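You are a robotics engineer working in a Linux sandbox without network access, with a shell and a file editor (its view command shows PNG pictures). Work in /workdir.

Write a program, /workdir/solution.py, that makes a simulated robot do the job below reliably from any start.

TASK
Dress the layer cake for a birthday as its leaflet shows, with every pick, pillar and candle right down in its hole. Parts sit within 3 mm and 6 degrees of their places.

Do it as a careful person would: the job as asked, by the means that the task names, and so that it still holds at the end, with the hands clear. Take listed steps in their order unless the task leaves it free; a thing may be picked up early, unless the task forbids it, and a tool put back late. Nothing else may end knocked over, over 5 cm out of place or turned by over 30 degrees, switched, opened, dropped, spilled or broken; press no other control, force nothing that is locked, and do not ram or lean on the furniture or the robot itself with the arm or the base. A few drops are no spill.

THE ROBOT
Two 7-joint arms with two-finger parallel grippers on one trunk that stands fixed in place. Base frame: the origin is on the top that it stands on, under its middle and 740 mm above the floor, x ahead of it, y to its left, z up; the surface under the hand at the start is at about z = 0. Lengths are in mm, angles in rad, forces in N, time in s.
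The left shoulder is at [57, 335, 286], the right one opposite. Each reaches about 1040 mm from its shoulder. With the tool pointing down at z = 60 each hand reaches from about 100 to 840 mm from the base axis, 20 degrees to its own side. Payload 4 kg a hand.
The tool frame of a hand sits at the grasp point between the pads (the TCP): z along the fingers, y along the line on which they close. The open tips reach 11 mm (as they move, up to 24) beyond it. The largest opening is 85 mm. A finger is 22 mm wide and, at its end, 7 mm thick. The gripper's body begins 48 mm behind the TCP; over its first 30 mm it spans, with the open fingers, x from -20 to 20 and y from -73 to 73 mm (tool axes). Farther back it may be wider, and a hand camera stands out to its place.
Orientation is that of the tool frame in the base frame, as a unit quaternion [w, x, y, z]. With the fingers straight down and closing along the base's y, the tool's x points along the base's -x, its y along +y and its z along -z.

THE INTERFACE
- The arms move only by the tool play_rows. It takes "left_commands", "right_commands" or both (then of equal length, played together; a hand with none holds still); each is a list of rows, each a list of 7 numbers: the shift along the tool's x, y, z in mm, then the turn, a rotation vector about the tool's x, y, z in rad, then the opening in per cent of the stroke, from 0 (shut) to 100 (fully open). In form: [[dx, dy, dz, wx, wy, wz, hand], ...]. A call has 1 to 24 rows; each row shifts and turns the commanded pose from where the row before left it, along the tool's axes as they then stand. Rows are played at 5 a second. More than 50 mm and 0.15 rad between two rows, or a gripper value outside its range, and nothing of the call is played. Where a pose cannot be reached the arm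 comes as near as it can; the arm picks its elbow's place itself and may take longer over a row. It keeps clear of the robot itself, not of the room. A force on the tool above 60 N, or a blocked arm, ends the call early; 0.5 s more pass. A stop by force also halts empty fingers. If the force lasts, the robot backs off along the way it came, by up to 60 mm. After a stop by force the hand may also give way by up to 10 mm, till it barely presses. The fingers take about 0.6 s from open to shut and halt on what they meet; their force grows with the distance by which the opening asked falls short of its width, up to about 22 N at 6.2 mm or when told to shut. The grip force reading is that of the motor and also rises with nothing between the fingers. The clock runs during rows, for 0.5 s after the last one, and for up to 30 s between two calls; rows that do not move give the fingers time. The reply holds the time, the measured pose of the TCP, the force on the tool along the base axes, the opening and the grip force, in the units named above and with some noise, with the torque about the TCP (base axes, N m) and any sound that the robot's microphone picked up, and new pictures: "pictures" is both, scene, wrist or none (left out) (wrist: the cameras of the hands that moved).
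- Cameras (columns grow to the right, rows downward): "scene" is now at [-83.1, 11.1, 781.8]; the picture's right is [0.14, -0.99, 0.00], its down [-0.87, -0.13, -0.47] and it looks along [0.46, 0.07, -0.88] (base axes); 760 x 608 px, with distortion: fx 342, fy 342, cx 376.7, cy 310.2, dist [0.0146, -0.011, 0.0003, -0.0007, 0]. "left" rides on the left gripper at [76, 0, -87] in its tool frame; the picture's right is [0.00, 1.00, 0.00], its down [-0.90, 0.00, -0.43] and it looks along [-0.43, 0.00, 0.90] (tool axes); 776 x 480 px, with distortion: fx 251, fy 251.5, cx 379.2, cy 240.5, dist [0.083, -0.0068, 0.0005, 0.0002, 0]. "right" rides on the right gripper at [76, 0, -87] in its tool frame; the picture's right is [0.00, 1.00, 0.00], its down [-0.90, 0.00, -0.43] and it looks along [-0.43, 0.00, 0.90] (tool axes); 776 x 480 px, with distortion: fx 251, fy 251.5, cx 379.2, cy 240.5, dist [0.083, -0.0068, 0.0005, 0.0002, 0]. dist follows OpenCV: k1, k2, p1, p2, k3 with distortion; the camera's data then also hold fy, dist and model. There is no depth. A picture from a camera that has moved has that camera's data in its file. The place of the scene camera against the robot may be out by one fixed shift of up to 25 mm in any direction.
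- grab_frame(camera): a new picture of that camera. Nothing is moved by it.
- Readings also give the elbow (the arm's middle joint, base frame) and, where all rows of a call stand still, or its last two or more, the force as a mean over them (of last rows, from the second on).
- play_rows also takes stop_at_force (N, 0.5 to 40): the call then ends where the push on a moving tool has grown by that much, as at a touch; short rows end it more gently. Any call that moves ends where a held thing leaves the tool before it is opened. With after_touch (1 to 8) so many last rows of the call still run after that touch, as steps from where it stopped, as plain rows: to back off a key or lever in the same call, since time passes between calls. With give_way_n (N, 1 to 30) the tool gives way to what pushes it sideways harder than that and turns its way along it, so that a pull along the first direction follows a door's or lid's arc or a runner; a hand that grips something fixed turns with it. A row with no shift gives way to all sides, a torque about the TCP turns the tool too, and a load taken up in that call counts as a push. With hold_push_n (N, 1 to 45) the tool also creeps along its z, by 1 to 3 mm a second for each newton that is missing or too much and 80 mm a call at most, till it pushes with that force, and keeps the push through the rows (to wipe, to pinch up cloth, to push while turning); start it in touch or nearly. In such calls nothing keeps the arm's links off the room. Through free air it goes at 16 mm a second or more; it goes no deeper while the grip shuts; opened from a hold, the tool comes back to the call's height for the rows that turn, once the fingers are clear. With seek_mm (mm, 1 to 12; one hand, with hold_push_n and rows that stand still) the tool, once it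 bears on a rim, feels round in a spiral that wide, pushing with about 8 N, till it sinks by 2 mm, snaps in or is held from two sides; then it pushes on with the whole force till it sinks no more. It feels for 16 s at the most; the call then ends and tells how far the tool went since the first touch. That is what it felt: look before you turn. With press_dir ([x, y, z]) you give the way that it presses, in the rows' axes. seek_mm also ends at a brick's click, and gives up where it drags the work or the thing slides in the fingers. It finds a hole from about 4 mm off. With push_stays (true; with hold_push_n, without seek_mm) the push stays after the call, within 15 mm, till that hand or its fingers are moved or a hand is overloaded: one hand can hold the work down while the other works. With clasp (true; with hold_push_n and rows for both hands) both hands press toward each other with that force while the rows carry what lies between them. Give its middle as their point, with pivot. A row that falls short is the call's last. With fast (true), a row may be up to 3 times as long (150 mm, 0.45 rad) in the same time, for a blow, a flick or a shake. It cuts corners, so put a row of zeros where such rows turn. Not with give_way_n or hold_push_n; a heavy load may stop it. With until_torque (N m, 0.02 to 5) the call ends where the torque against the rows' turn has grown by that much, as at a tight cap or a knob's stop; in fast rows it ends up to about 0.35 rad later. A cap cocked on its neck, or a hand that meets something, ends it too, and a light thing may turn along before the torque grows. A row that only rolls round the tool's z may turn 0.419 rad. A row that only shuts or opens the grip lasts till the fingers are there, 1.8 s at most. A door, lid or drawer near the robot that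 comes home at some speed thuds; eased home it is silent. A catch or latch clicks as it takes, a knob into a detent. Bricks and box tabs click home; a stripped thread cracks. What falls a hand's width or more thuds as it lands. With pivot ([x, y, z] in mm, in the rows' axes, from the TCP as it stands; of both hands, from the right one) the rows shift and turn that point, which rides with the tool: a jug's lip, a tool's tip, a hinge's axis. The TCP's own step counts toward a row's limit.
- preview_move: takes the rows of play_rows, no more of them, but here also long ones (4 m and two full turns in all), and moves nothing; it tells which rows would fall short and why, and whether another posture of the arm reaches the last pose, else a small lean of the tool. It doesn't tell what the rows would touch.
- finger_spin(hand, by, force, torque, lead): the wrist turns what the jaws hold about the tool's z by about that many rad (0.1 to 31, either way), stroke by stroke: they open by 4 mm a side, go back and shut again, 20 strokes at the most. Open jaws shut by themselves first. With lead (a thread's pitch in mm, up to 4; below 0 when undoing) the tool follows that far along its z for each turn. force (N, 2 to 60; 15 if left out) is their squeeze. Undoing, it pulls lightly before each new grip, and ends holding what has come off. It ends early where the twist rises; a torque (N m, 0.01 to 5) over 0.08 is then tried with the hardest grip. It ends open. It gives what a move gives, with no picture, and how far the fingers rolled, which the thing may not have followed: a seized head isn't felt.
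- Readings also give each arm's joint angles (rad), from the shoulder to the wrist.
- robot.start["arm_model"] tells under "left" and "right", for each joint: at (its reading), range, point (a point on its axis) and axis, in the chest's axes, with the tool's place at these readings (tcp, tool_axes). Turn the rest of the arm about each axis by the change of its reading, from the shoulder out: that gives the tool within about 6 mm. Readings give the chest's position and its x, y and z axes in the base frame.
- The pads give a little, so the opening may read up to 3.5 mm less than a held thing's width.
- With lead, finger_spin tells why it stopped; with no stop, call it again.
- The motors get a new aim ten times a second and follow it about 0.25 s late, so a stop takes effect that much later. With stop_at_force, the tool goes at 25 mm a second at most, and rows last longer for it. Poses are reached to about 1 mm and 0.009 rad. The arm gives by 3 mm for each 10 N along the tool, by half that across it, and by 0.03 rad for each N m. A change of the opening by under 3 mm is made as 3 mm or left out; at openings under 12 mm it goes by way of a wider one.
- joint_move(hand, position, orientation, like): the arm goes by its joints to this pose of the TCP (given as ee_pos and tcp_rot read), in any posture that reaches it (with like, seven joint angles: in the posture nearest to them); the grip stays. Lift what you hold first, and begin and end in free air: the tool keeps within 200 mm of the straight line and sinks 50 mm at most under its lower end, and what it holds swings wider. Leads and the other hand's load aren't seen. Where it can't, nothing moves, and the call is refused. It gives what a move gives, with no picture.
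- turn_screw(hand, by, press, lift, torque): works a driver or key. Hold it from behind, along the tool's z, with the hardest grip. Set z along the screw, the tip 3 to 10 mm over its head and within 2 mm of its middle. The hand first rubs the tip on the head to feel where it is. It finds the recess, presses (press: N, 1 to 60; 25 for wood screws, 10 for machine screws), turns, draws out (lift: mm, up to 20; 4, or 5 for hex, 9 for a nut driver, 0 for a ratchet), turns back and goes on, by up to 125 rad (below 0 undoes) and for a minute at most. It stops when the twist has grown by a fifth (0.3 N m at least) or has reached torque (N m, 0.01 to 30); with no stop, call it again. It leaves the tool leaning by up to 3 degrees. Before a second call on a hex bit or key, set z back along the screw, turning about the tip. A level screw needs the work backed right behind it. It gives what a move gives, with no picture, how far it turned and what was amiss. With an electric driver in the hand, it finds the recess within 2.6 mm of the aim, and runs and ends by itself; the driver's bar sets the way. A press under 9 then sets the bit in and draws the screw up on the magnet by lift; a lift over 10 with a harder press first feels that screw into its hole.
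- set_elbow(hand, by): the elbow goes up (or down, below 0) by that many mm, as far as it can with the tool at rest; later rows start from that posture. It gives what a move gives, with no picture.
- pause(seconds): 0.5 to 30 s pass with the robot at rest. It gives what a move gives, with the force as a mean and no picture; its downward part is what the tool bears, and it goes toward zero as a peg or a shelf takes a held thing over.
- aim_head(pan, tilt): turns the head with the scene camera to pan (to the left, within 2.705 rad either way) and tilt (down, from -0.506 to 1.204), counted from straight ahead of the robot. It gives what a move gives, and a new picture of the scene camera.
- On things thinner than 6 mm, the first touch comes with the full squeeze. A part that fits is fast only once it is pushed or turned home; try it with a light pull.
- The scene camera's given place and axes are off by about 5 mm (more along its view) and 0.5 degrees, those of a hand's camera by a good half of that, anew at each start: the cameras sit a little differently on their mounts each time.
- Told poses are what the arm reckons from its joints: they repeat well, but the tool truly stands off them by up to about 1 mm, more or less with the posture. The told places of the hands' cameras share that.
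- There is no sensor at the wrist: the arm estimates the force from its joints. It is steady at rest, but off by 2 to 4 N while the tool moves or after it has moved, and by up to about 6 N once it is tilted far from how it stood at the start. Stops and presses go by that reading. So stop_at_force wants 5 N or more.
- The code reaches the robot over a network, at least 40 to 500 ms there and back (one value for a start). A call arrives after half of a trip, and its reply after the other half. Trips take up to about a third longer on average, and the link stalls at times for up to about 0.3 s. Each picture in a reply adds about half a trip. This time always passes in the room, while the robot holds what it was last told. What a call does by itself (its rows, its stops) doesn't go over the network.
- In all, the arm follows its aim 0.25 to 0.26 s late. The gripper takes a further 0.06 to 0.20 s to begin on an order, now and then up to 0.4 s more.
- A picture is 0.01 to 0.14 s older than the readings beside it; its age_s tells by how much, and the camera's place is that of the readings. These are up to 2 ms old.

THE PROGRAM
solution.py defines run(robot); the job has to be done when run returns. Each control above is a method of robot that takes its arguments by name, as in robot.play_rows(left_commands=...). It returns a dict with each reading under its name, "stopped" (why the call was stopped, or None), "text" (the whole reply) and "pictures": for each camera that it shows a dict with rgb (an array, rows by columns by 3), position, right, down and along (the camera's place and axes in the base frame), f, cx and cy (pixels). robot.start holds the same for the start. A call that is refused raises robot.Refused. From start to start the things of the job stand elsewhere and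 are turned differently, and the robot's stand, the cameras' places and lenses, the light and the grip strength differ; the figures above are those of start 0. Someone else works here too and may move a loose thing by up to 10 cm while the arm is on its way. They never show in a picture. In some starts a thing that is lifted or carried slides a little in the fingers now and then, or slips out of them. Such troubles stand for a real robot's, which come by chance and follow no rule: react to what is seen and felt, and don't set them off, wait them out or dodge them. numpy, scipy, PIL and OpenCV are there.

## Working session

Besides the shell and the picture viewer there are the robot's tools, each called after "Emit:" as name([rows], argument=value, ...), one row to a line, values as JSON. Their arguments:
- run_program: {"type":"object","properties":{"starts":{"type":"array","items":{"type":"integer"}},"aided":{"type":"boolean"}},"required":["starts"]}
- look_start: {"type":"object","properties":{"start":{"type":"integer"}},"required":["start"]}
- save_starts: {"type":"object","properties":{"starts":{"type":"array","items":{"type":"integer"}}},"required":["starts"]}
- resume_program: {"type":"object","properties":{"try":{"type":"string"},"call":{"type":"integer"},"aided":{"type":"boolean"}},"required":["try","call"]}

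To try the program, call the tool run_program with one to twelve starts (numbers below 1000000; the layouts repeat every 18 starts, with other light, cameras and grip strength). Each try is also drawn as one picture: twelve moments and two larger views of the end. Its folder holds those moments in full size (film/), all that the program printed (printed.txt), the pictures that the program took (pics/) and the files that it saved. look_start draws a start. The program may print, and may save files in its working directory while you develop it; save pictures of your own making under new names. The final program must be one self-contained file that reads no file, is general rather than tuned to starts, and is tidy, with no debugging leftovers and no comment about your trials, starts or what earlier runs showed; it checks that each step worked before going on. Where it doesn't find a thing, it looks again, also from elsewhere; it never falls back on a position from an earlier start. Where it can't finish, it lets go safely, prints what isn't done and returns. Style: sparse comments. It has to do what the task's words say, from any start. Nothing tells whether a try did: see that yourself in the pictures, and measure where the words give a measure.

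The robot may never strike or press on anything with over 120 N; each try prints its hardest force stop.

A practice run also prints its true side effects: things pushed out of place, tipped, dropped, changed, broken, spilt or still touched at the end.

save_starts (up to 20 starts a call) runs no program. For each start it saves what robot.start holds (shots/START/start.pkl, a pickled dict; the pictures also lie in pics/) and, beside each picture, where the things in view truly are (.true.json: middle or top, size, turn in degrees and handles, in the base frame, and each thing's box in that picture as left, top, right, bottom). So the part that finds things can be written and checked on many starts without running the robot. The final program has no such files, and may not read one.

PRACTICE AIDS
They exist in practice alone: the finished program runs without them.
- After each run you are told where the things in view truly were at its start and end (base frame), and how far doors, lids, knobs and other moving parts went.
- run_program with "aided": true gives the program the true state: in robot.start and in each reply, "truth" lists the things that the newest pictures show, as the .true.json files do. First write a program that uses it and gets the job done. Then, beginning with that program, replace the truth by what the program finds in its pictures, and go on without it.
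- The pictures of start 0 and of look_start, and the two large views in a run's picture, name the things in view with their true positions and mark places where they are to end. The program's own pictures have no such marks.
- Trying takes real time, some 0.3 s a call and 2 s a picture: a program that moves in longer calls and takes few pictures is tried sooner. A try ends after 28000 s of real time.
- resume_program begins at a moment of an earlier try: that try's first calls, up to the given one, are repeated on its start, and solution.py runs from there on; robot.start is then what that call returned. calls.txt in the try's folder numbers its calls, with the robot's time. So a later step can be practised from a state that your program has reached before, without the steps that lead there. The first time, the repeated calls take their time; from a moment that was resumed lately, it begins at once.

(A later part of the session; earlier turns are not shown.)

```bash
cd /workdir && cat src/e_arm.py src/f_plan.py
```

```text
# ---------------------------------------------------------------- moving an arm

TRAVEL_HEIGHT = 110.0
BERTH = 50.0
TOUCH_FORCE = 3.0
WIGGLE = 1.7


class Arm:
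    def __init__(self, robot, name, things):
        self.robot, self.name, self.things = robot, name, things
        self.side = 1 if name == "left" else -1
        self.other = None
        self.opening = 20.0
        self.held = self.grip = self.use = None
        self.tries = 0
        self.random = np.random.default_rng(1)
        self.read(robot.start)
        self.aim = self.pose

    def read(self, reply):
        self.pose = shift(reply[self.name + "_ee_pos"])
        self.pose[:3, :3] = Rotation.from_quat(np.roll(reply[self.name + "_tcp_rot"], -1)).as_matrix()
        self.q = np.array(reply[self.name + "_joint angles"], float)
        self.width = reply[self.name + "_gripper_width"]
        self.force = np.array(reply[self.name + "_ft_force"], float)
        if self.held:
            self.held.pose = self.pose @ self.grip

    def call(self, control, **arguments):
        try:
            reply = getattr(self.robot, control)(**arguments)
        except self.robot.Refused as refusal:
            raise NoWay(f"{control} was refused: {refusal}") from refusal
        self.read(reply)
        self.other.read(reply)
        if reply["stopped"]:
            self.aim = self.pose
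        return reply

    def hold(self, thing, use):
        self.held, self.use, self.tries = thing, use, 0
        self.grip = squared(thing.kind, inv(self.pose) @ thing.pose, self.width)

    def rows(self, poses):
        """The rows through the poses. They count from the last aim, unless the arm is far off that."""
        error = untwist(inv(self.aim) @ self.pose)
        if norm(error[:3]) > 3 or norm(error[3:]) > 0.02:
            self.aim = self.pose
        steps = untwist(inv(np.concatenate([self.aim[None], poses[:-1]])) @ poses)
        self.aim = poses[-1]
        return np.c_[steps, np.full(len(steps), 100 * self.opening / STROKE)].tolist()

    def play(self, poses, **options):
        """Plays a row to each pose; returns why that was stopped, if it was.

        A light hold is at times told as lost; the move then goes on."""
        for _ in range(len(poses) // 24 + 8):
            stopped = self.call("play_rows", **{self.name + "_commands": self.rows(poses[:24])}, **options)["stopped"]
            if not stopped:
                poses = poses[24:]
            elif "left the tool" in stopped and all(arm.width > 2 for arm in (self, self.other) if arm.held):
                first = norm(untwist(inv(self.pose) @ poses[:24]) * [1, 1, 1, 300, 300, 300]).argmin()
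                poses = np.concatenate([line(self.pose, poses[first]), poses[first + 1:]])
                continue
            if stopped or not len(poses):
                break
        return stopped

    def follow(self, poses, **options):
        stopped = self.play(poses, **options)
        if stopped or norm(self.pose[:3, 3] - poses[-1, :3, 3]) > 8:
            raise Trouble(f"the {self.name} arm did not get there: {stopped}")

    def move(self, goal, step=40.0, **options):
        self.follow(line(self.pose, goal, step), **options)

    def above(self, pose, least=0):
        """The nearest pose straight above that is in free air."""
        poses = shift(np.arange(least, 260, 10)[:, None] * Z) @ pose
        hand, things = self.hand(poses), [thing for thing in self.obstacles() if thing.kind is not TRUNK]
        gaps = np.minimum(room(hand, things), height(hand) - TRAVEL_HEIGHT + 20)
        return poses[np.argmax(gaps.clip(max=22) - 0.03 * np.arange(len(poses)))]

    def rise(self):
        """Goes straight up into free air, or as far as the joints allow."""
        poses = line(self.pose, self.above(self.pose), 20)
        in_reach = slack(track(self.q, self.side, poses)) > min(0.1, slack(self.q) - 0.05)
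        poses = poses[np.logical_and.accumulate(in_reach)]
        if len(poses) and poses[-1, 2, 3] > self.pose[2, 3] + 1:
            self.follow(poses)

    def settle(self, goal, level, within, steps=7):
        """Corrects the aim till the hand truly stands at some level over a goal; returns the aim for the goal."""
        tip = (self.grip[:3, 3] if self.held else finger_reach(self.opening) * Z)[None]
        for _ in range(steps):
            miss = (apply(goal, tip) - apply(self.pose, tip))[0] + level * Z
            if norm(miss * [1, 1, 0.5]) < within:
                break
            self.follow((shift(0.6 * miss) @ self.aim)[None])
        note("   settle", _, miss.round(2))  #dev
        return shift(-level * Z) @ self.aim

    def lower(self, goal, depth, wiggle):
        """Steps down into a hole, most finely at its rim and its end; returns the height at which the hand is borne.

        With wiggle, each step just under the rim is a small circle."""
        rim = np.arange(depth + 4.2, max(depth - 5, 2), -0.8)
        forces = []
        for level in np.r_[rim, np.arange(rim[-1] - 2, 2.5, -2), np.arange(2, -0.5, -0.8)]:
            circle = ring(level, WIGGLE, 8)[:8 * (wiggle and rim[-1] <= level < depth)]
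            stopped = self.play(shift(np.vstack([circle, level * Z])) @ goal)
            limit = TOUCH_FORCE + 1.5 * (2 < level < rim[-1])
            if stopped or len(forces) > 1 and self.force[2] > np.median(forces[:5]) + limit:
                note("   felt %.1f" % level, np.round(forces, 1), self.force, untwist(inv(self.aim) @ self.pose)[:3], stopped)  #dev
                break
            forces.append(self.force[2])
        else: note("   free", np.round(forces, 1), self.force, untwist(inv(self.aim) @ self.pose)[:3])  #dev
        return level

    def stay(self):
        return [0.0] * 6 + [100 * self.opening / STROKE]

    def set_opening(self, width):
        self.opening = float(np.clip(width, 0, STROKE))
        self.call("play_rows", **{self.name + "_commands": [self.stay()] * 2})

    def hand(self, poses):
        """Balls for the hand and for what it holds."""
        balls = hand_balls(round(self.width if self.held else self.opening))
        if self.held:
            balls = np.vstack([balls, place_balls(self.grip, self.held.kind.balls)])
        return place_balls(poses, balls)

    def bulk(self, q):
        return np.concatenate([self.hand(links(q, self.side)[-1]), limb_balls(q, self.side)], -2)

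    def obstacles(self, *but):
        return [t for t in self.things if t not in (self.held, self.other.held) + but]

    def limb_room(self, q):
        """The clearance of the links, also that of the hand from its own upper arm."""
        limbs, hand = limb_balls(q, self.side), self.hand(links(q, self.side)[-1])[..., PAD_BALLS::3, None, :]
        own = norm(hand[..., :3] - limbs[..., None, 8:, :3]) - hand[..., 3] - limbs[..., None, 8:, 3]
        return np.minimum.reduce([room(limbs[..., :11, :], self.obstacles()), height(limbs) - 100, own.min((-1, -2))])

    def free_room(self, q, shared=True):
        """The clearance of the whole arm on its travels; shared counts the other arm in."""
        hand = self.hand(links(q, self.side)[-1])
        gap = np.minimum.reduce([self.limb_room(q), room(hand, self.obstacles()), height(hand) - TRAVEL_HEIGHT + 20])
        return np.minimum(gap, ball_gap(self.bulk(q), self.other.bulk(self.other.q)) - 10) if shared else gap

    def can_follow(self, q, poses, shared=False):
        """Whether the joints and links allow the straight ways through the poses."""
        if len(poses) < 2:
            return np.ones(q.shape[:-1], bool)
        path = track(q, self.side, polyline(poses))
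        gap = self.limb_room(path)
        if shared:
            gap = np.minimum(gap, ball_gap(self.bulk(path)[..., ::2, :], limb_balls(self.other.q, -self.side)) - 10)
        return (slack(path).min(0) > 0.17) & (gap.min(0) > 5)

    def awkwardness(self, poses):
        q = postures(poses, self.side)
        return (strain(q, self.side) + 0.35 * np.abs(q - self.q).max(-1)).min(-1)

    def posture_for(self, poses, shared=False):
        """The best posture at the first of the poses from which the others can be followed."""
        q = postures(poses[0], self.side)
        q = pull(q[slack(q) > 0.17], self.side, poses[0])
        if len(q):
            q = q[self.free_room(q, shared) > 8]
        if len(q):
            q = q[self.can_follow(q, poses, shared)]
        return q[np.argmin(strain(q, self.side) + 0.3 * norm(q - self.q))] if len(q) else None

    def fill(self, way):
        """For each leg of a route, the postures along it, a row apart."""
        legs = []
        for start, end in zip(way, way[1:]):
            tools = links(np.linspace(start, end, 30), self.side)[-1]
            steps = untwist(inv(tools[:-1]) @ tools[1:])
            length = np.cumsum(np.r_[0, np.maximum(norm(steps[:, :3]) / 44, norm(steps[:, 3:]) / 0.13) + 1e-6])
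            marks = np.linspace(0, length[-1], int(length[-1]) + 2)[1:]
            legs.append(start + np.interp(marks, length, np.linspace(0, 1, 30))[:, None] * (end - start))
        return legs

    def gives_berth(self, ends, path):
        """Whether a path keeps off all things, and well off the cake and the leaflet, but near its ends."""
        tools = links(np.vstack([ends, path]), self.side)[-1]
        hand, away = self.hand(tools), norm(tools[:, None, :3, 3] - tools[:2, :3, 3])
        shunned = [thing for thing in self.obstacles() if thing.placed or thing.kind is LEAFLET]
        return all((gaps > (gaps[:2] - 3 + 0.3 * away).min(1).clip(max=most)).all()
                   for gaps, most in ((room(hand, shunned), BERTH), (room(hand, self.obstacles()), 20)))

    def route(self, poses, shared):
        """The legs of a way through free air along which the joints can run evenly."""
        goal = self.posture_for(poses, shared)
        if goal is not None:
            ends = np.array([self.q, goal])
            margin = min(20, self.free_room(ends, shared).min() - 3)
            tools = links(ends, self.side)[-1]
            vias = [ends[:0]]
            for away in (70 * Z, 150 * Z, 230 * Z, -100 * tools[:, :3, 2], 70 * Z - 100 * tools[:, :3, 2]):
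                clear = track(ends, self.side, shift(np.linspace(0, 1, 4)[1:, None, None] * away) @ tools)[-1]
                vias += [clear[:1], clear[1:], clear]
            random = ends.mean(0) + self.random.normal(size=(300, 7)) * np.linspace(0.15, 0.8, 300)[:, None]
            for via in itertools.chain(vias, random[slack(random) > 0.17, None][:150]):
                if not len(via) or slack(via).min() > 0.17 and self.free_room(via, shared).min() > margin:
                    legs = self.fill([self.q, *via, goal])
                    path = np.vstack(legs)
                    if all(self.gives_berth(ends, part) and self.free_room(part, shared).min() > margin
                           for part in (path[::-5], path)):
                        return legs
        raise NoWay(f"the {self.name} arm finds no way")

    def rows_serve(self, start, path, poses):
        """Whether rows, in which the elbow goes its own way, do as well as the postures of a path."""
        if not len(path):
            return True
        real = track(start, self.side, links(path, self.side)[-1])
        return (slack(real).min() > min(0.17, slack(start) - 0.02)
                and self.free_room(real).min() > min(12, self.free_room(np.array([start, path[-1]])).min() - 6)
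                and strain(real[-1], self.side) < strain(path[-1], self.side) + 0.6
                and self.can_follow(real[-1], poses, True))

    def travel(self, poses, shared=False):
        """Goes through free air to the first of the poses, ready to follow the others.

        The other arm makes way, unless shared says that it has to stay."""
        if not shared:
            path = np.vstack([self.q, *self.route(poses, False)])
            ahead = track(path[-1], self.side, polyline(poses)) if len(poses) > 1 else path[:0]
            self.other.make_way(self.bulk(np.vstack([path, ahead]))[:, PAD_BALLS:].reshape(-1, 4))
        legs = self.route(poses, True)
        path = np.vstack(legs)
        tools = np.concatenate([links(path[:-1], self.side)[-1], poses[:1]])
        if not self.rows_serve(self.q, path, poses):
            apart = np.flatnonzero(ball_gap(self.hand(tools), self.other.hand(self.other.pose)) > 55)
            if not len(apart) or not self.rows_serve(path[apart[-1]], path[apart[-1] + 1:], poses):
                raise NoWay(f"the {self.name} arm has no room to swing")
            if apart[0]:
                self.follow(tools[:apart[0] + 1])
            for i in np.cumsum([len(leg) for leg in legs]) - 1:
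                if apart[0] < i < apart[-1]:
                    self.swing(path[i])
            self.swing(path[apart[-1]])
            tools = tools[min(apart[-1] + 1, len(tools) - 1):]
        self.follow(tools)

    def try_travel(self, poses, shared=False):
        try:
            self.travel(poses, shared)
        except NoWay:
            return False
        return True

    def swing(self, q):
        tool = links(q, self.side)[-1]
        quaternion = np.roll(Rotation.from_matrix(tool[:3, :3]).as_quat(), 1)
        stopped = self.call("joint_move", hand=self.name, position=tool[:3, 3].tolist(),
                            orientation=quaternion.tolist(), like=q.tolist())["stopped"]
        if stopped:
            raise Trouble(f"the {self.name} arm was stopped: {stopped}")
        self.aim = tool

    def make_way(self, swept):
        """Gets as far out of some balls as it can."""
        swept = swept[np.unique(np.round(swept / 25), axis=0, return_index=True)[1]]
        now = ball_gap(self.bulk(self.q), swept)
        if now > 45:
            return
        bearing, far, z, roll = combos(rad(np.arange(-20, 150, 20)) * self.side, (340, 440), (230, 340, 450), rad([0, 90, -90]))
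        places = (shoulder(self.side) + heading(bearing) * far[:, None]) * [1, 1, 0] + Z * z[:, None]
        poses = frame(places, -Z, self.pose[:3, 0] + 1e-3 * X) @ turn("z", roll)
        q = postures(poses, self.side)
        cost = strain(q, self.side) + np.abs(q - self.q).max(-1)
        gaps = ball_gap(self.bulk(q[np.arange(len(q)), cost.argmin(1)])[:, ::2], swept)
        cost = cost.min(1) + np.maximum(90 - gaps, 0) / 15 + 50 * (gaps < now + 10)
        any(self.try_travel(poses[i:i + 1], True) for i in np.argsort(cost)[:40] if cost[i] < 50)


# ---------------------------------------------------------------- choosing grips

# How far above its lower end the finger tips hold a part from the top, and its width there.
TOP_GRIP = {BEE: (33, 16), HOLDER: (21.5, 15), PILLAR: (70, 22), CANDLE: (31, 8),
            HIVE: (5, 32), HEXAGON: (14, 50), PLATE: (40, 12)}
# The stretches of the axis by which a lying part can be taken, and its width there.
STEMS = {BEE: [(4, 26, 4)], HOLDER: [(4, 18, 4), (21, 30, 15)], PILLAR: [(7, 35, 12), (42, 79, 16)],
         CANDLE: [(1, 48, 8)], HIVE: [(2, 22, 32)]}
# How far each part goes into what bears it.
DEPTH = {BEE: 26, PILLAR: 35, PLATE: 9.5, HEXAGON: 4.5, HIVE: 14, HOLDER: 18, CANDLE: 12}
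# How much wider than a part the fingers open.
PLAY = 9
CAMERA_IN_HAND = frame(np.array([76.4, 0, -86.7]), (-0.4305, 0, 0.9025), Y)


def has_flats(kind, width):
    """Whether pads that are so far apart lie on faces of a part, and so set its turn about its axis."""
    return kind is HEXAGON or kind is BEE and width > 12


def is_askew(kind, width):
    """Whether the pads bear on the edges of a bee's body."""
    return kind is BEE and width > TOP_GRIP[BEE][1] + 0.3


def squared(kind, grip, width):
    """A part's pose in the hand as flat pads leave it: midway between them, with its axis along them."""
    level = (finger_reach(width) * Z - 6 * Z - grip[:3, 3]) @ grip[:3, 2]
    held, axis = apply(grip, level * Z[None])[0] * [1, 0, 1], grip[:3, 2] * [1, 0, 1]
    return frame(held, axis, np.cross(Y, axis) if has_flats(kind, width) else grip[:3, 0]) @ shift(-level * Z)


def top_grips(kind, tilts=(0,)):
    """Poses of the tool in the part's frame, and how poor each hold is."""
    level, width = TOP_GRIP[kind]
    count = kind.symmetry if kind in (BEE, HEXAGON) else 24
    roll, tilt = combos(np.arange(count) * 2 * np.pi / count, rad(tilts))
    inset = 4 + 8 * np.abs(np.sin(tilt))
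    return (turn("z", roll) @ shift(Z * (level + inset + 3 * np.abs(tilt))[:, None]) @ turn("y", np.pi + tilt)
            @ shift(Z * (inset - finger_reach(width))[:, None])), 5 * np.abs(tilt)


def side_grips(thing, low, high, width):
    """Poses of the tool across a stretch of a part's stem, and how poor each hold is."""
    pitches = rad(np.arange(-60, 91, 15)) - wrap(np.arcsin(thing.pose[2, 2].clip(-1, 1)), rad(15))
    roll, pitch, level, depth = combos(rad(np.arange(-180, 180, 7.5)), pitches, np.linspace(low - 6, high, 15),
                                       np.r_[np.arange(2, 7.6, 0.5), 9, 11, 13])
    poses = (frame(thing.pose[:3, 3], thing.pose[:3, 2], Z + 1e-3 * X) @ turn("z", roll) @ shift(level[:, None] * Z)
             @ turn("y", pitch - np.pi / 2) @ shift((depth - finger_reach(width))[:, None] * Z))
    along = np.arange(low + 0.5, high) - level[:, None]
    across, behind = along * np.cos(pitch)[:, None], depth[:, None] - along * np.sin(pitch)[:, None]
    contact = (((np.abs(across) < 10) & (behind < 35)) * ramp(behind, 1, 7)).sum(1)
    keep = (contact > 4) & (poses[:, 2, 2] < -0.45)
    poses, contact = poses[keep], contact[keep]
    lowest = height(place_balls(poses, hand_balls(width + PLAY)[:PAD_BALLS]))
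    cost = 14 / contact + 2 * (1 + poses[:, 2, 2]) + np.abs(poses[:, 2, 1])
    keep = np.flatnonzero(lowest > 0.5)
    keep = keep[np.argsort(cost[keep] + 3 * np.random.default_rng(thing.failures).random(len(keep)))[:2500]]
    poses, cost = poses[keep], cost[keep]
    wider = [Thing(Kind("", [solid]), thing.pose) for solid in thing.kind.solids if solid.half[0] > width / 2 + 1]
    free = np.minimum(*(room(place_balls(poses, hand_balls(width + extra)), wider, 5.0) for extra in (0, PLAY)))
    poses, cost = poses[free > 1.2], (cost + 1.5 / free.clip(1))[free > 1.2]
    return np.concatenate([poses, poses @ turn("z", np.pi)]), np.tile(cost, 2)


def receiving_grips(kind, grip, width):
    """The top grips that one hand can take while the other holds the part with a grip of some width."""
    grips, giver = top_grips(kind)[0], place_balls(inv(grip), hand_balls(round(width)))
    for back, extra in ((0, 0), (0, 2 * PLAY), (15, 2 * PLAY)):
        grips = grips[ball_gap(place_balls(grips @ shift(-back * Z), hand_balls(TOP_GRIP[kind][1] + extra)), giver) > 1.5]
    return grips


def lane(poses, width, things):
    """The clearance of the hand on its way down to each of the poses, and in closing there; the tips may graze the table."""
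    opened = place_balls(poses, hand_balls(width + PLAY))
    gaps = [room(place_balls(poses, hand_balls(width)[:PAD_BALLS]), things, 15.0), 15 * height(opened)]
    return np.min(gaps + [room(opened + [0, 0, up, 0], things, 15.0) for up in (0, 25, 70)], 0)


def is_hidden(point, poses, things):
    """Whether things stand between a point and the camera of a hand at each of the poses."""
    eyes = (poses @ CAMERA_IN_HAND)[:, None, :3, 3]
    return distance(point + unit(eyes - point) * np.arange(15, 100, 8.0)[:, None], things).min(1) < 6


def rank(arms, thing, poses, costs, width):
    """The arms and grips that have room at a part, about the best first."""
    down = poses[:, 2, 2] < -0.45
    poses, costs = poses[down], costs[down]
    unseen = ramp(apply(inv(poses), thing.centre[None])[:, 0, 0], 0, -10)
    costs = costs + 0.6 * unseen + 0.3 * arms[0].random.random(len(poses))
    costs = costs + 0.5 * np.array([arm.awkwardness(poses) for arm in arms])
    order = np.argsort(costs.min(0))[:(costs.min(0) < 25).sum()]
    things, waiting = arms[0].obstacles(thing), []
    for first in range(0, len(order), 150):
        batch = order[first:first + 150]
        hidden = is_hidden(thing.centre, shift(35 * Z) @ poses[batch], things)
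        for i, gap, extra in zip(batch, lane(poses[batch], width, things), 0.5 * hidden):
            waiting += [(cost + extra + 6 / gap, i, arm.name) for cost, arm in zip(costs[:, i], arms) if gap > 1 and cost < 25]
        waiting.sort()
        bound = costs[:, batch[-1]].min() + 0.8 if first + 150 < len(order) else np.inf
        while waiting and waiting[0][0] < bound:
            _, i, name = waiting.pop(0)
            yield next(arm for arm in arms if arm.name == name), poses[i]


def pick_plans(arms, thing, seat):
    """Arms, grips and widths for a part, and whether it can then be placed, handed over or only moved."""
    def from_top(tilts):
        poses, costs = top_grips(kind, tilts)
        for arm, pose in rank(arms, thing, thing.pose @ poses, costs, TOP_GRIP[kind][1]):
            fits = len(placings(arm, inv(pose) @ thing.pose, thing, seat))
            yield arm, pose, TOP_GRIP[kind][1], "place" if fits else "move"

    def from_side(low, high, width):
        for arm, pose in itertools.islice(rank(arms, thing, *side_grips(thing, low, high, width), width), 200):
            fits = len(receiving_grips(kind, inv(pose) @ thing.pose, width))
            yield arm, pose, width, "hand over" if fits else "move"

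    kind, makeshifts = thing.kind, []
    for plan in itertools.chain(from_top([0, -15, 15, -30, 30]), *[from_side(*stem) for stem in STEMS.get(kind, ())],
                                from_top([-45, 45, -60, 60])):
        if plan[-1] == "move":
            makeshifts.append(plan)
        else:
            yield plan
    yield from makeshifts


def crampedness(spots, thing, things):
    """How poor some places on the table are for taking a part from."""
    gaps = distance(spots + 10 * Z, things, far=200.0) - thing.kind.radius
    stands = norm(np.abs(spots[:, :2]) - shoulder(1)[:2])
    return ramp(norm(spots), 420, 720) * 3 + 6 * (ramp(spots[:, 0], 240, -200) + ramp(stands, 260, 60) + ramp(gaps, 60, -20))


def pushes(thing, things, table):
    """The shifts, best first, that take a part over the table to where it has more room."""
    bearing, far = combos(rad(np.arange(0, 360, 15)), (30, 55, 80, 110))
    shifts = heading(bearing) * far[:, None]
    gaps = room(place_balls(shift(np.linspace(0, 1, 10)[:, None, None] * shifts) @ thing.pose, thing.kind.balls), things)
    ends = thing.centre * [1, 1, 0] + shifts
    off_table = np.array([norm(table.points[::3] - end).min() for end in (ends + 30 * heading(bearing))])
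    costs = crampedness(ends, thing, things) + far / 60 + (gaps[0].clip(max=1) - gaps.min(0)).clip(0) / 1.5
    return [shifts[i] for i in np.argsort(costs + np.random.default_rng(thing.failures).random(len(costs))) if off_table[i] < 15]


def push_plans(arms, thing, table):
    """Arms and ways on which shut fingers come down behind a part, push it and leave."""
    things, hand = arms[0].obstacles(thing), hand_balls(0)
    bearing, lean, roll = combos(rad(np.arange(0, 360, 20)), rad([5, 20, 35, 48, 60]), rad(np.arange(0, 360, 30)))
    tools = turn("z", bearing) @ turn("y", np.pi + lean) @ turn("z", roll)
    pads = place_balls(tools, hand[:PAD_BALLS])
    low = pads[..., 2:3] < height(pads)[:, None, None] + 7
    foot = (pads[..., :3] * low).sum(1) / low.sum(1)
    spot = apply(thing.pose, SPOTTING[thing.kind][2] * Z[None])[0]
    tools = shift((spot - foot) * [1, 1, 0] + (2.5 - height(pads))[:, None] * Z) @ tools
    tools = tools[height(place_balls(tools, hand[PAD_BALLS:])) > 4]
    costs = np.array([arm.awkwardness(tools) for arm in arms])
    tools, costs = tools[costs.min(0) < 25], costs[:, costs.min(0) < 25]
    for push in pushes(thing, things, table)[:40]:
        backs = np.arange(10, 80, 4.0)
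        clear = room(place_balls(shift(-backs[:, None, None] * unit(push)) @ tools, hand[::2]), [thing], 6.0) > 4
        back = backs[clear.argmax(0)]
        start = shift(-back[:, None] * unit(push)) @ tools
        ways = shift(np.array([35 * Z, 0 * Z, push + 4 * unit(push), push + 35 * Z]))[:, None] @ start
        ways = np.concatenate([ways[:1] @ shift(-70 * Z), ways, ways[-1:] @ shift(-70 * Z)])
        gaps = room(place_balls(ways[:3], hand), [thing], 15.0).min(0) - 1
        for pose in [*ways, *(ways[1:] + ways[:-1]) / 2]:
            gaps[gaps > 1.5] = np.minimum(gaps[gaps > 1.5], room(place_balls(pose[gaps > 1.5], hand), things, 15.0))
        raking = (-tools[:, :3, 2] @ unit(push)).clip(0)
        totals = 0.5 * costs + back / 20 + 4 * raking ** 2 + 6 / gaps.clip(0.1) + 50 * ((gaps <= 1.5) | ~clear.any(0))
        for a, i in zip(*np.unravel_index(np.argsort(totals, None)[:min(8, (totals < 25).sum())], totals.shape)):
            yield arms[a], ways[:, i]


def placings(arm, grip, thing, seat):
    """The poses, best first, in which an arm that has this grip can hold a part on its seat."""
    count = thing.kind.symmetry or 24
    poses = seat @ turn("z", np.arange(count) * 2 * np.pi / count) @ inv(grip)
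    things = arm.obstacles(thing)
    gaps = lane(poses, TOP_GRIP[thing.kind][1], things)
    hidden = is_hidden(seat[:3, 3] + DEPTH[thing.kind] * Z, poses, things)
    costs = arm.awkwardness(poses) + 8 / gaps.clip(0.1) + 2 * hidden
    return poses[np.argsort(costs)[:(costs < 30).sum()]]


def meetings(giver, taker, grips, cake):
    """Poses of both hands at which the taker can get the part from the giver, best first."""
    count = 8000
    parts = twist(np.c_[giver.random.uniform((200, -220, 170), (480, 220, 330), (count, 3)),
                        Rotation.random(count, giver.random).as_rotvec()])
    gives, takes = parts @ inv(giver.grip), parts @ grips[giver.random.integers(len(grips), size=count)]
    keep = ((gives[:, 2, 2] < 0.1) & (takes[:, 2, 2] < 0.1) & ((takes[:, 1, 2] - gives[:, 1, 2]) * giver.side > 0.8)
            & (distance(parts[:, :3, 3], giver.obstacles(), far=80.0) > 70))
    parts, gives, takes = parts[keep], gives[keep], takes[keep]
    cost = (giver.awkwardness(gives) + taker.awkwardness(takes) + parts[:, 2, 3] / 200
            + ramp(norm(parts[:, :2, 3] - cake.pose[:2, 3]), 160, 110))
    return [(gives[i], takes[i]) for i in np.argsort(cost)[:60]]
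```

```bash
cd /workdir && cat src/h_job.py
```

```text
# ---------------------------------------------------------------- the job

def seats(kind, mouths, yaw=0.0):
    return upright(*(mouths - DEPTH[kind] * Z).T, np.arctan2(mouths[:, 1], mouths[:, 0]) + yaw)


# The leaflet's steps: the kind of part, what bears it, and its poses on that.
STEPS = [(BEE, CAKE, seats(BEE, BEE_HOLES, np.pi / 2)),
         (PILLAR, CAKE, seats(PILLAR, PILLAR_HOLES + 0.6 * Z)),
         (PLATE, CAKE, seats(PLATE, grid(0, 0, CAKE_TOP + 51.6), np.pi / 3)),
         (HEXAGON, PLATE, seats(HEXAGON, CELLS + 4.5 * Z)),
         (HIVE, PLATE, seats(HIVE, grid(0, 0, 73))),
         (HOLDER, HEXAGON, seats(HOLDER, grid(0, 0, HEX_TOP))),
         (CANDLE, HOLDER, seats(CANDLE, grid(0, 0, 33)))]
# The openings by which the fingers close on a soft cake.
GENTLY = (52, 48.5, 45)
# Where to try, around the measured place, for a hole that was missed.
PROBES = np.vstack([np.zeros((2, 3)), ring(0, 1.2, 4)])
HOVER = 25


def misplacement(kind, pose, seat):
    """How far a part is off its seat, where 1 is the most that may pass."""
    middle = shift(kind.centre)
    error = untwist(inv(seat @ middle) @ pose @ middle)
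    note("  off", error[:3], np.degrees(error[3:]))  #dev
    lean = 0.055 if kind in (PLATE, HEXAGON) else 0.17
    return max(norm(error[:2]) / 3, abs(error[2]) / 2.8, norm(error[3:5]) / lean, bool(kind.symmetry) * abs(error[5]) / 0.09)


class Job(Survey):
    seat_in_doubt = False

    def confirm(self, thing, view):
        """Measures a loose part and its neighbours anew."""
        there = self.refit(thing, [view])
        if thing.merit < SURE - 0.1 and thing.level is not None and thing.kind in STEMS:
            there = self.reconsider(thing, view)
        if not there:
            for stand in self.all(BIG_RACK) + self.all(SMALL_RACK):
                if distance(thing.pose[:3, 3], [stand]) < -3:
                    self.things.remove(stand)
            self.lose(thing)
            raise Trouble(f"the {thing.kind.name} is not where it was")
        known = len(self.things)
        self.review(view, thing)
        if len(self.things) < known:
            self.views.append(view)
            self.find(False, 1)
        for other in self.around(thing):
            if other.kind in COUNTS and not other.placed and distance(thing.centre, [other]) < 50:
                self.refit(other, [view], 2.0)

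    def inspect(self, thing):
        """Looks at a part till it has been seen well from two sides."""
        for _ in range(2):
            close = [view for view in thing.views if view.scale(thing.centre) > 0.9]
            ways = np.array([unit(view.eye - thing.centre) for view in close]).reshape(-1, 3)
            if close and (thing.kind not in STEMS or thing.merit > SURE - 0.1 and (ways @ ways.T).min() < 0.92):
                return
            near = np.vstack([thing.centre, apply(thing.pose, thing.kind.balls[::5, :3])])
            self.confirm(thing, self.look(near, 170, 25, apart=close, but=[thing]))

    def pick(self, thing, seat):
        """Takes a part up; returns the arm that has it. One that can't be had where it lies is pushed away."""
        with contextlib.suppress(NoWay):
            self.inspect(thing)
        stubborn = thing.level == 0 and thing.failures % 4 == 0
        for arm, goal, width, use in () if stubborn else pick_plans(self.arms, thing, seat):
            arm.opening = width + PLAY
            if arm.try_travel(np.array([arm.above(goal, 75), goal])):
                break
        else:
            self.push_free(thing)
            raise Trouble(f"the {thing.kind.name} can't be gripped where it is")
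        planned = inv(goal) @ thing.pose
        note("  plan", arm.name, use, "w", width, "gap %.1f" % lane(goal, width, arm.obstacles(thing)), goal[:3, 2], planned[:3, 3], planned[:3, 2])  #dev
        for level in (75, 35):
            arm.move(shift(level * Z) @ goal, 20, stop_at_force=10)
            self.confirm(thing, self.snap(arm)[0])
            goal = follow(goal, planned, thing)
            if lane(goal, width, arm.obstacles(thing)) < 0.3 or norm(untwist(inv(arm.pose) @ goal)[3:]) > 0.25:
                raise NoWay(f"the {thing.kind.name} lies otherwise than it seemed")
        arm.move(shift(12 * Z) @ goal, 5, stop_at_force=7)
        aim = arm.settle(goal, 12, 0.7)
        arm.follow(line(arm.aim, aim, 2.5), stop_at_force=6)
        arm.settle(goal, 0, 0.35, 2)
        for opening in GENTLY if thing.kind is HEXAGON else [0]:
            arm.set_opening(opening)
        note("  closed", arm.width, untwist(inv(goal) @ arm.pose)[:3], arm.force, truth(thing))  #dev
        if not max(width - 5, 2) < arm.width < width + 4 and thing.kind is not HEXAGON:
            arm.set_opening(width + PLAY)
            raise Trouble(f"the fingers missed the {thing.kind.name}")
        arm.hold(thing, use)
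        arm.follow(line(aim, shift(45 * Z) @ aim, 8))
        arm.rise()
        self.check_hold(arm)
        return arm

    def push_free(self, thing):
        """Pushes a part out of a corner of the table with shut fingers."""
        for arm, way in push_plans(self.arms, thing, self.table) if thing.level == 0 else ():
            arm.opening = 0
            if arm.try_travel(np.array([arm.above(way[0]), *way])):
                break
        else:
            raise NoWay(f"the {thing.kind.name} can't be got at")
        note("  push", arm.name, way[2][:3, 2], way[3][:3, 3] - way[2][:3, 3])  #dev
        arm.move(way[0], 20, stop_at_force=10)
        self.confirm(thing, self.snap(arm)[0])
        if room(arm.hand(way[2]), [thing]) < 1:
            raise NoWay(f"the {thing.kind.name} lies otherwise than it seemed")
        try:
            arm.follow(polyline([arm.pose, way[1], shift(15 * Z) @ way[2]], 8), stop_at_force=8)
            aim = arm.settle(way[2], 15, 0.8)
            arm.follow(line(arm.aim, aim, 2.5), stop_at_force=6)
            self.forget(thing, thing.centre + way[3][:3, 3] - way[2][:3, 3])
            arm.follow(line(aim, aim @ inv(way[2]) @ way[3], 4), stop_at_force=6)
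        finally:
            lifted = shift((way[1][2, 3] - arm.pose[2, 3]) * Z) @ arm.pose
            arm.follow(polyline([arm.pose, lifted, lifted @ shift(-70 * Z)], 15))

    def check_hold(self, arm):
        thing = arm.held
        gone = arm.width < 2
        if thing.kind is HEXAGON:
            views = self.snap(arm)
            gone = (agreement(HEXAGON, thing.pose, views[0], self.around(thing))[0] < 0
                    and self.fit_grip(arm, views)[1] < 0.45)
        if gone:
            note("  GONE", truth(thing))  #dev
            arm.held = None
            self.forget(thing, thing.centre)
            raise Trouble(f"the {thing.kind.name} has left the fingers")

    def measure_grip(self, arm, views):
        grip, match = self.fit_grip(arm, views)
        if match < 0.3 + 0.1 * (arm.held.kind is HEXAGON):
            raise Trouble(f"the {arm.held.kind.name} can't be made out in the hand")
        arm.grip, arm.held.pose = grip, arm.pose @ grip

    def hand_over(self, giver):
        thing, taker = giver.held, giver.other
        width = TOP_GRIP[thing.kind][1]

        def grips():
            free = receiving_grips(thing.kind, giver.grip, giver.width)
            if not len(free):
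                raise NoWay(f"the other hand can't get at the {thing.kind.name}")
            return free

        def ways(give, take):
            return np.array([give, give @ shift(-70 * Z)]), np.array([take @ shift(-60 * Z), take])

        taker.opening = width + 2 * PLAY
        for give, take in meetings(giver, taker, grips(), self.cake):
            out, into = ways(give, take)
            if taker.posture_for(into) is not None and giver.try_travel(out):
                break
        else:
            raise NoWay("the hands find no place to meet")
        taker.travel(into, True)
        for standoff in (30, 0):
            self.check_hold(giver)
            self.measure_grip(giver, self.snap(taker, giver))
            options = thing.pose @ grips()
            take = options[norm(untwist(inv(take) @ options)[:, 3:]).argmin()]
            taker.move(take @ shift(-standoff * Z), 6, stop_at_force=8)
        taker.settle(take, 0, 0.7)
        taker.set_opening(0)
        note("  taken", taker.width, taker.force, giver.force, truth(thing))  #dev
        if taker.width < width - 6:
            taker.set_opening(width + 2 * PLAY)
            raise Trouble(f"the {taker.name} hand missed the {thing.kind.name}")
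        giver.held = None
        giver.set_opening(giver.width + 14)
        taker.hold(thing, "place")
        giver.move(giver.pose @ shift(-70 * Z), 15)
        self.check_hold(taker)
        return taker

    def align(self, view, base):
        """Shifts a view so that it shows a thing where that is known to be."""
        seen = fit(base.kind, base.pose, [view], self.around(base), loose(1.5, 0.001), spans=(3, 2, 1.2, 0.8))[0]
        view.told = shift(base.pose[:3, 3] - seen[:3, 3]) @ view.told
        note("  side off", base.pose[:3, 3] - seen[:3, 3])  #dev

    def both_views(self, arm, base):
        """Pictures from both hands, made to agree on the thing that is to bear a part."""
        own, side = self.snap(arm, arm.other)
        if not self.refit(base, [own], 1.0):
            raise Trouble(f"the {base.kind.name} is not where it was")
        self.align(side, base)
        return [own, side]

    def sight(self, arm, base, seat):
        """Measures the held part and its seat; returns the hand's pose with the part on that."""
        self.measure_grip(arm, self.both_views(arm, base))
        return nearest(arm.held, base.pose @ seat) @ inv(arm.grip)

    def line_up(self, arm, base, seat, goal):
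        thing = arm.held
        for _ in range(3):
            arm.move(shift((DEPTH[thing.kind] + HOVER) * Z) @ goal, 8)
            last, goal = goal, self.sight(arm, base, seat)
            if lane(goal, TOP_GRIP[thing.kind][1], arm.obstacles()) < 0:
                raise Trouble(f"the {thing.kind.name} has slid in the fingers")
            step = untwist(inv(last) @ goal)
            if norm(step[:3]) < 2 and norm(step[3:]) < 0.04:
                break
        return goal

    def insert(self, arm, base, seat):
        thing = arm.held
        kind, depth = thing.kind, DEPTH[thing.kind]
        goals = placings(arm, arm.grip, thing, base.pose @ seat)
        if not any(arm.try_travel(np.array([arm.above(goal, depth + 60), goal])) for goal in goals):
            raise NoWay(f"the {kind.name} can't be brought to its place")
        self.check_hold(arm)
        own = self.snap(arm)[0]
        if not self.refit(base, [own]):
            raise Trouble(f"the {base.kind.name} is not where it was")
        goal = nearest(thing, base.pose @ seat) @ inv(arm.grip)
        arm.move(shift((depth + HOVER) * Z) @ goal, 5, stop_at_force=8)
        mouth = (base.pose @ seat)[:3, 3] + depth * Z
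        self.aim_camera(mouth + np.array([14, 5, 22, 32, 42])[:, None] * Z, 160, 56, apart=[own], but=[thing])
        self.seat_in_doubt = True
        for probe in PROBES:
            goal = self.line_up(arm, base, seat, goal)
            arm.move(shift(probe + (depth + 5) * Z) @ goal, 5)
            aim = arm.settle(shift(probe) @ goal, depth + 5, 0.35)
            note("  tip", truth(thing))  #dev
            if arm.lower(aim, depth, kind is HEXAGON) < 2.1:
                return self.release(arm)
            arm.follow(line(arm.aim, shift((depth + 12) * Z) @ aim, 6))
            if is_askew(kind, arm.width):
                arm.use = "move"
                break
        raise Trouble(f"the {kind.name} does not go into its place")

    def release(self, arm):
        thing, arm.held = arm.held, None
        thing.views, thing.level = [], None
        arm.set_opening(max(arm.width, TOP_GRIP[thing.kind][1]) + PLAY)
        arm.follow(line(arm.aim, shift(45 * Z) @ arm.aim, 9))

    def check_seat(self, kind, base, seat, views):
        """Notes what the views show on a seat; tells whether that is its part, right down."""
        goal = base.pose @ seat
        supposed = [thing for thing in self.all(kind) if not thing.placed and norm(thing.pose[:3, 3] - goal[:3, 3]) < 30]
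        for thing in supposed:
            self.forget(thing, thing.centre)
        merit, pose = 0, goal
        for up in np.arange(0, DEPTH[kind] + 3, 4.5):
            if merit < 0.55:
                found, match, count = fit(kind, shift(up * Z) @ goal, views, self.around(), loose(2, 0.08), exact=2)
                merit, pose = max((merit, pose), (match * count / (count + 8) - 0.05 * (up > 0), found), key=lambda one: one[0])
        note("  seated %.2f n %d" % (merit, count), truth(Thing(kind, pose)))  #dev
        if merit < 0.33:
            return False
        thing = self.add(kind, pose)
        thing.failures = sum(other.failures for other in supposed)
        if misplacement(kind, pose, goal) < 0.95 + 0.05 * thing.failures:
            thing.pose, thing.placed = upright(*pose[:2, 3], goal[2, 3], yaw_of(pose)), True
            base.riders.append(thing)
            self.seat_in_doubt = False
        return thing.placed

    def check_seat_again(self, kind, base, seat):
        self.seat_in_doubt = False
        near = apply(base.pose @ seat, np.vstack([kind.centre + DEPTH[kind] / 2 * Z, kind.balls[::5, :3]]))
        loose_parts = [thing for thing in self.all(kind) if not thing.placed]
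        views = [self.look(near, 170, 30, but=loose_parts)]
        self.refit(base, views)
        views.append(self.look(near, 170, 50, apart=views, but=loose_parts))
        self.align(views[1], base)
        return self.check_seat(kind, base, seat, views)

    def put_down(self, arm):
        """Lays the held part on a free place of the table."""
        thing = arm.held
        spots = self.table.points[::23]
        costs = norm(spots - self.cake.pose[:3, 3]) / 150 + crampedness(spots, thing, arm.obstacles())
        lying = shift(-thing.centre) @ thing.pose
        if arm.pose[2, 2] > -0.45:
            lying = turn("y", np.pi) @ arm.grip
        parts = shift(spots[np.argsort(costs)[:30]])[:, None] @ turn("z", rad(np.arange(0, 360, 30))) @ lying
        poses = parts.reshape(-1, 4, 4) @ inv(arm.grip)
        poses = shift((0.5 - height(arm.hand(poses[0]))) * Z) @ poses
        poses = poses[room(arm.hand(poses), arm.obstacles()) > 15]
        for goal in poses[np.argsort(arm.awkwardness(poses))[:30]]:
            if arm.try_travel(np.array([arm.above(goal), goal])):
                arm.move(shift(15 * Z) @ goal, 5, stop_at_force=8)
                arm.play(line(arm.aim, goal, 1.5), stop_at_force=5)
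                self.forget(thing, thing.centre)
                self.release(arm)
                return arm.rise()
        raise NoWay(f"there is no free place for the {thing.kind.name}")

    def recover(self):
        """Brings both hands into free air and out of the scene camera's sight of the cake."""
        for arm in self.arms:
            if arm.other.held and norm(arm.other.held.centre - arm.pose[:3, 3]) < 55:
                arm.move(arm.pose @ shift(-70 * Z), 15)
        for arm in self.arms:
            arm.rise()
            if arm.held:
                self.check_hold(arm)
        if self.cake:
            self.clear_sight()

    def choose(self, kind):
        """The part to take next: one that has got onto the cake, or else the one with the most room."""
        if kind in self.missing():
            self.search([kind, RACK_SEATS.get(kind, [kind])[0]], 16, True)
        parts = [thing for thing in self.all(kind) if not thing.placed]
        if not parts:
            self.refuted.clear()
            raise Trouble(f"no {kind.name} is to be seen")
        thing = max(parts, key=lambda part: (distance(part.centre, self.around(part)) - 100 * part.failures
                                             + 600 * (part.centre[2] > CAKE_TOP - 10)))
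        note("==", kind.name, truth(thing))  #dev
        thing.failures += 1
        return thing

    def mount(self, kind, base, seat):
        self.views = [self.overview()]
        self.track_cake(self.views[0])
        arm = next((arm for arm in self.arms if arm.held), None)
        if not arm and self.seat_in_doubt and self.check_seat_again(kind, base, seat):
            return
        arm = arm or self.pick(self.choose(kind), base.pose @ seat)
        arm.tries += 1
        if arm.use == "move" or arm.tries > 2:
            self.put_down(arm)
            raise Trouble(f"the {kind.name} has to be gripped anew")
        if arm.use == "hand over":
            arm = self.hand_over(arm)
        self.insert(arm, base, seat)
        if not self.check_seat(kind, base, seat, self.both_views(arm, base)):
            raise Trouble(f"the {kind.name} does not sit in its place")

    def insist(self, action, tries):
        """Tries a step till it works, and leaves the hands in free air."""
        for _ in range(tries):
            try:
                for arm in self.arms:
                    arm.rise()
                return action()
            except (Trouble, ValueError, IndexError) as trouble:
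                last = trouble
                note("!! ", trouble if isinstance(trouble, Trouble) else traceback.format_exc())  #dev
            for _ in range(3):
                with contextlib.suppress(Trouble):
                    self.recover()
                    break
        raise Trouble(last)

    def finish(self):
        """Leaves both hands empty and clear of the cake."""
        for arm in self.arms:
            if arm.held:
                self.put_down(arm)
        self.recover()


def follow(goal, planned, thing):
    """The grip that keeps its place on a part whose pose has been measured anew."""
    part = thing.pose if thing.kind.symmetry else frame(thing.pose[:3, 3], thing.pose[:3, 2], (goal @ planned)[:3, 0])
    moved = part @ inv(planned)
    return shift(Z * max(goal[2, 3] - moved[2, 3], 0) * (goal[2, 3] < 32)) @ moved


def nearest(thing, seat):
    """The seat, turned by the part's symmetry to where the part stands now."""
    angle = yaw_of(inv(seat) @ thing.pose)
    return seat @ turn("z", angle - (wrap(angle, 2 * np.pi / thing.kind.symmetry) if thing.kind.symmetry else 0))


def run(robot):
    job = Job(robot)
    watch(job)  #dev
    done = 0
    try:
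        job.insist(job.get_bearings, 4)
        job.insist(lambda: job.search(COUNTS, 14, False), 3)
        surveyed(job)  #dev
        for kind, bearer, poses in STEPS:
            for base in job.all(bearer):
                for seat in poses:
                    job.insist(lambda: job.mount(kind, base, seat), 16)
            done += 1
    except Trouble as trouble:
        print(f"Not done: {', '.join(step[0].name for step in STEPS[done:])} ({trouble}).")
    with contextlib.suppress(Trouble):
        job.insist(job.finish, 3)
```

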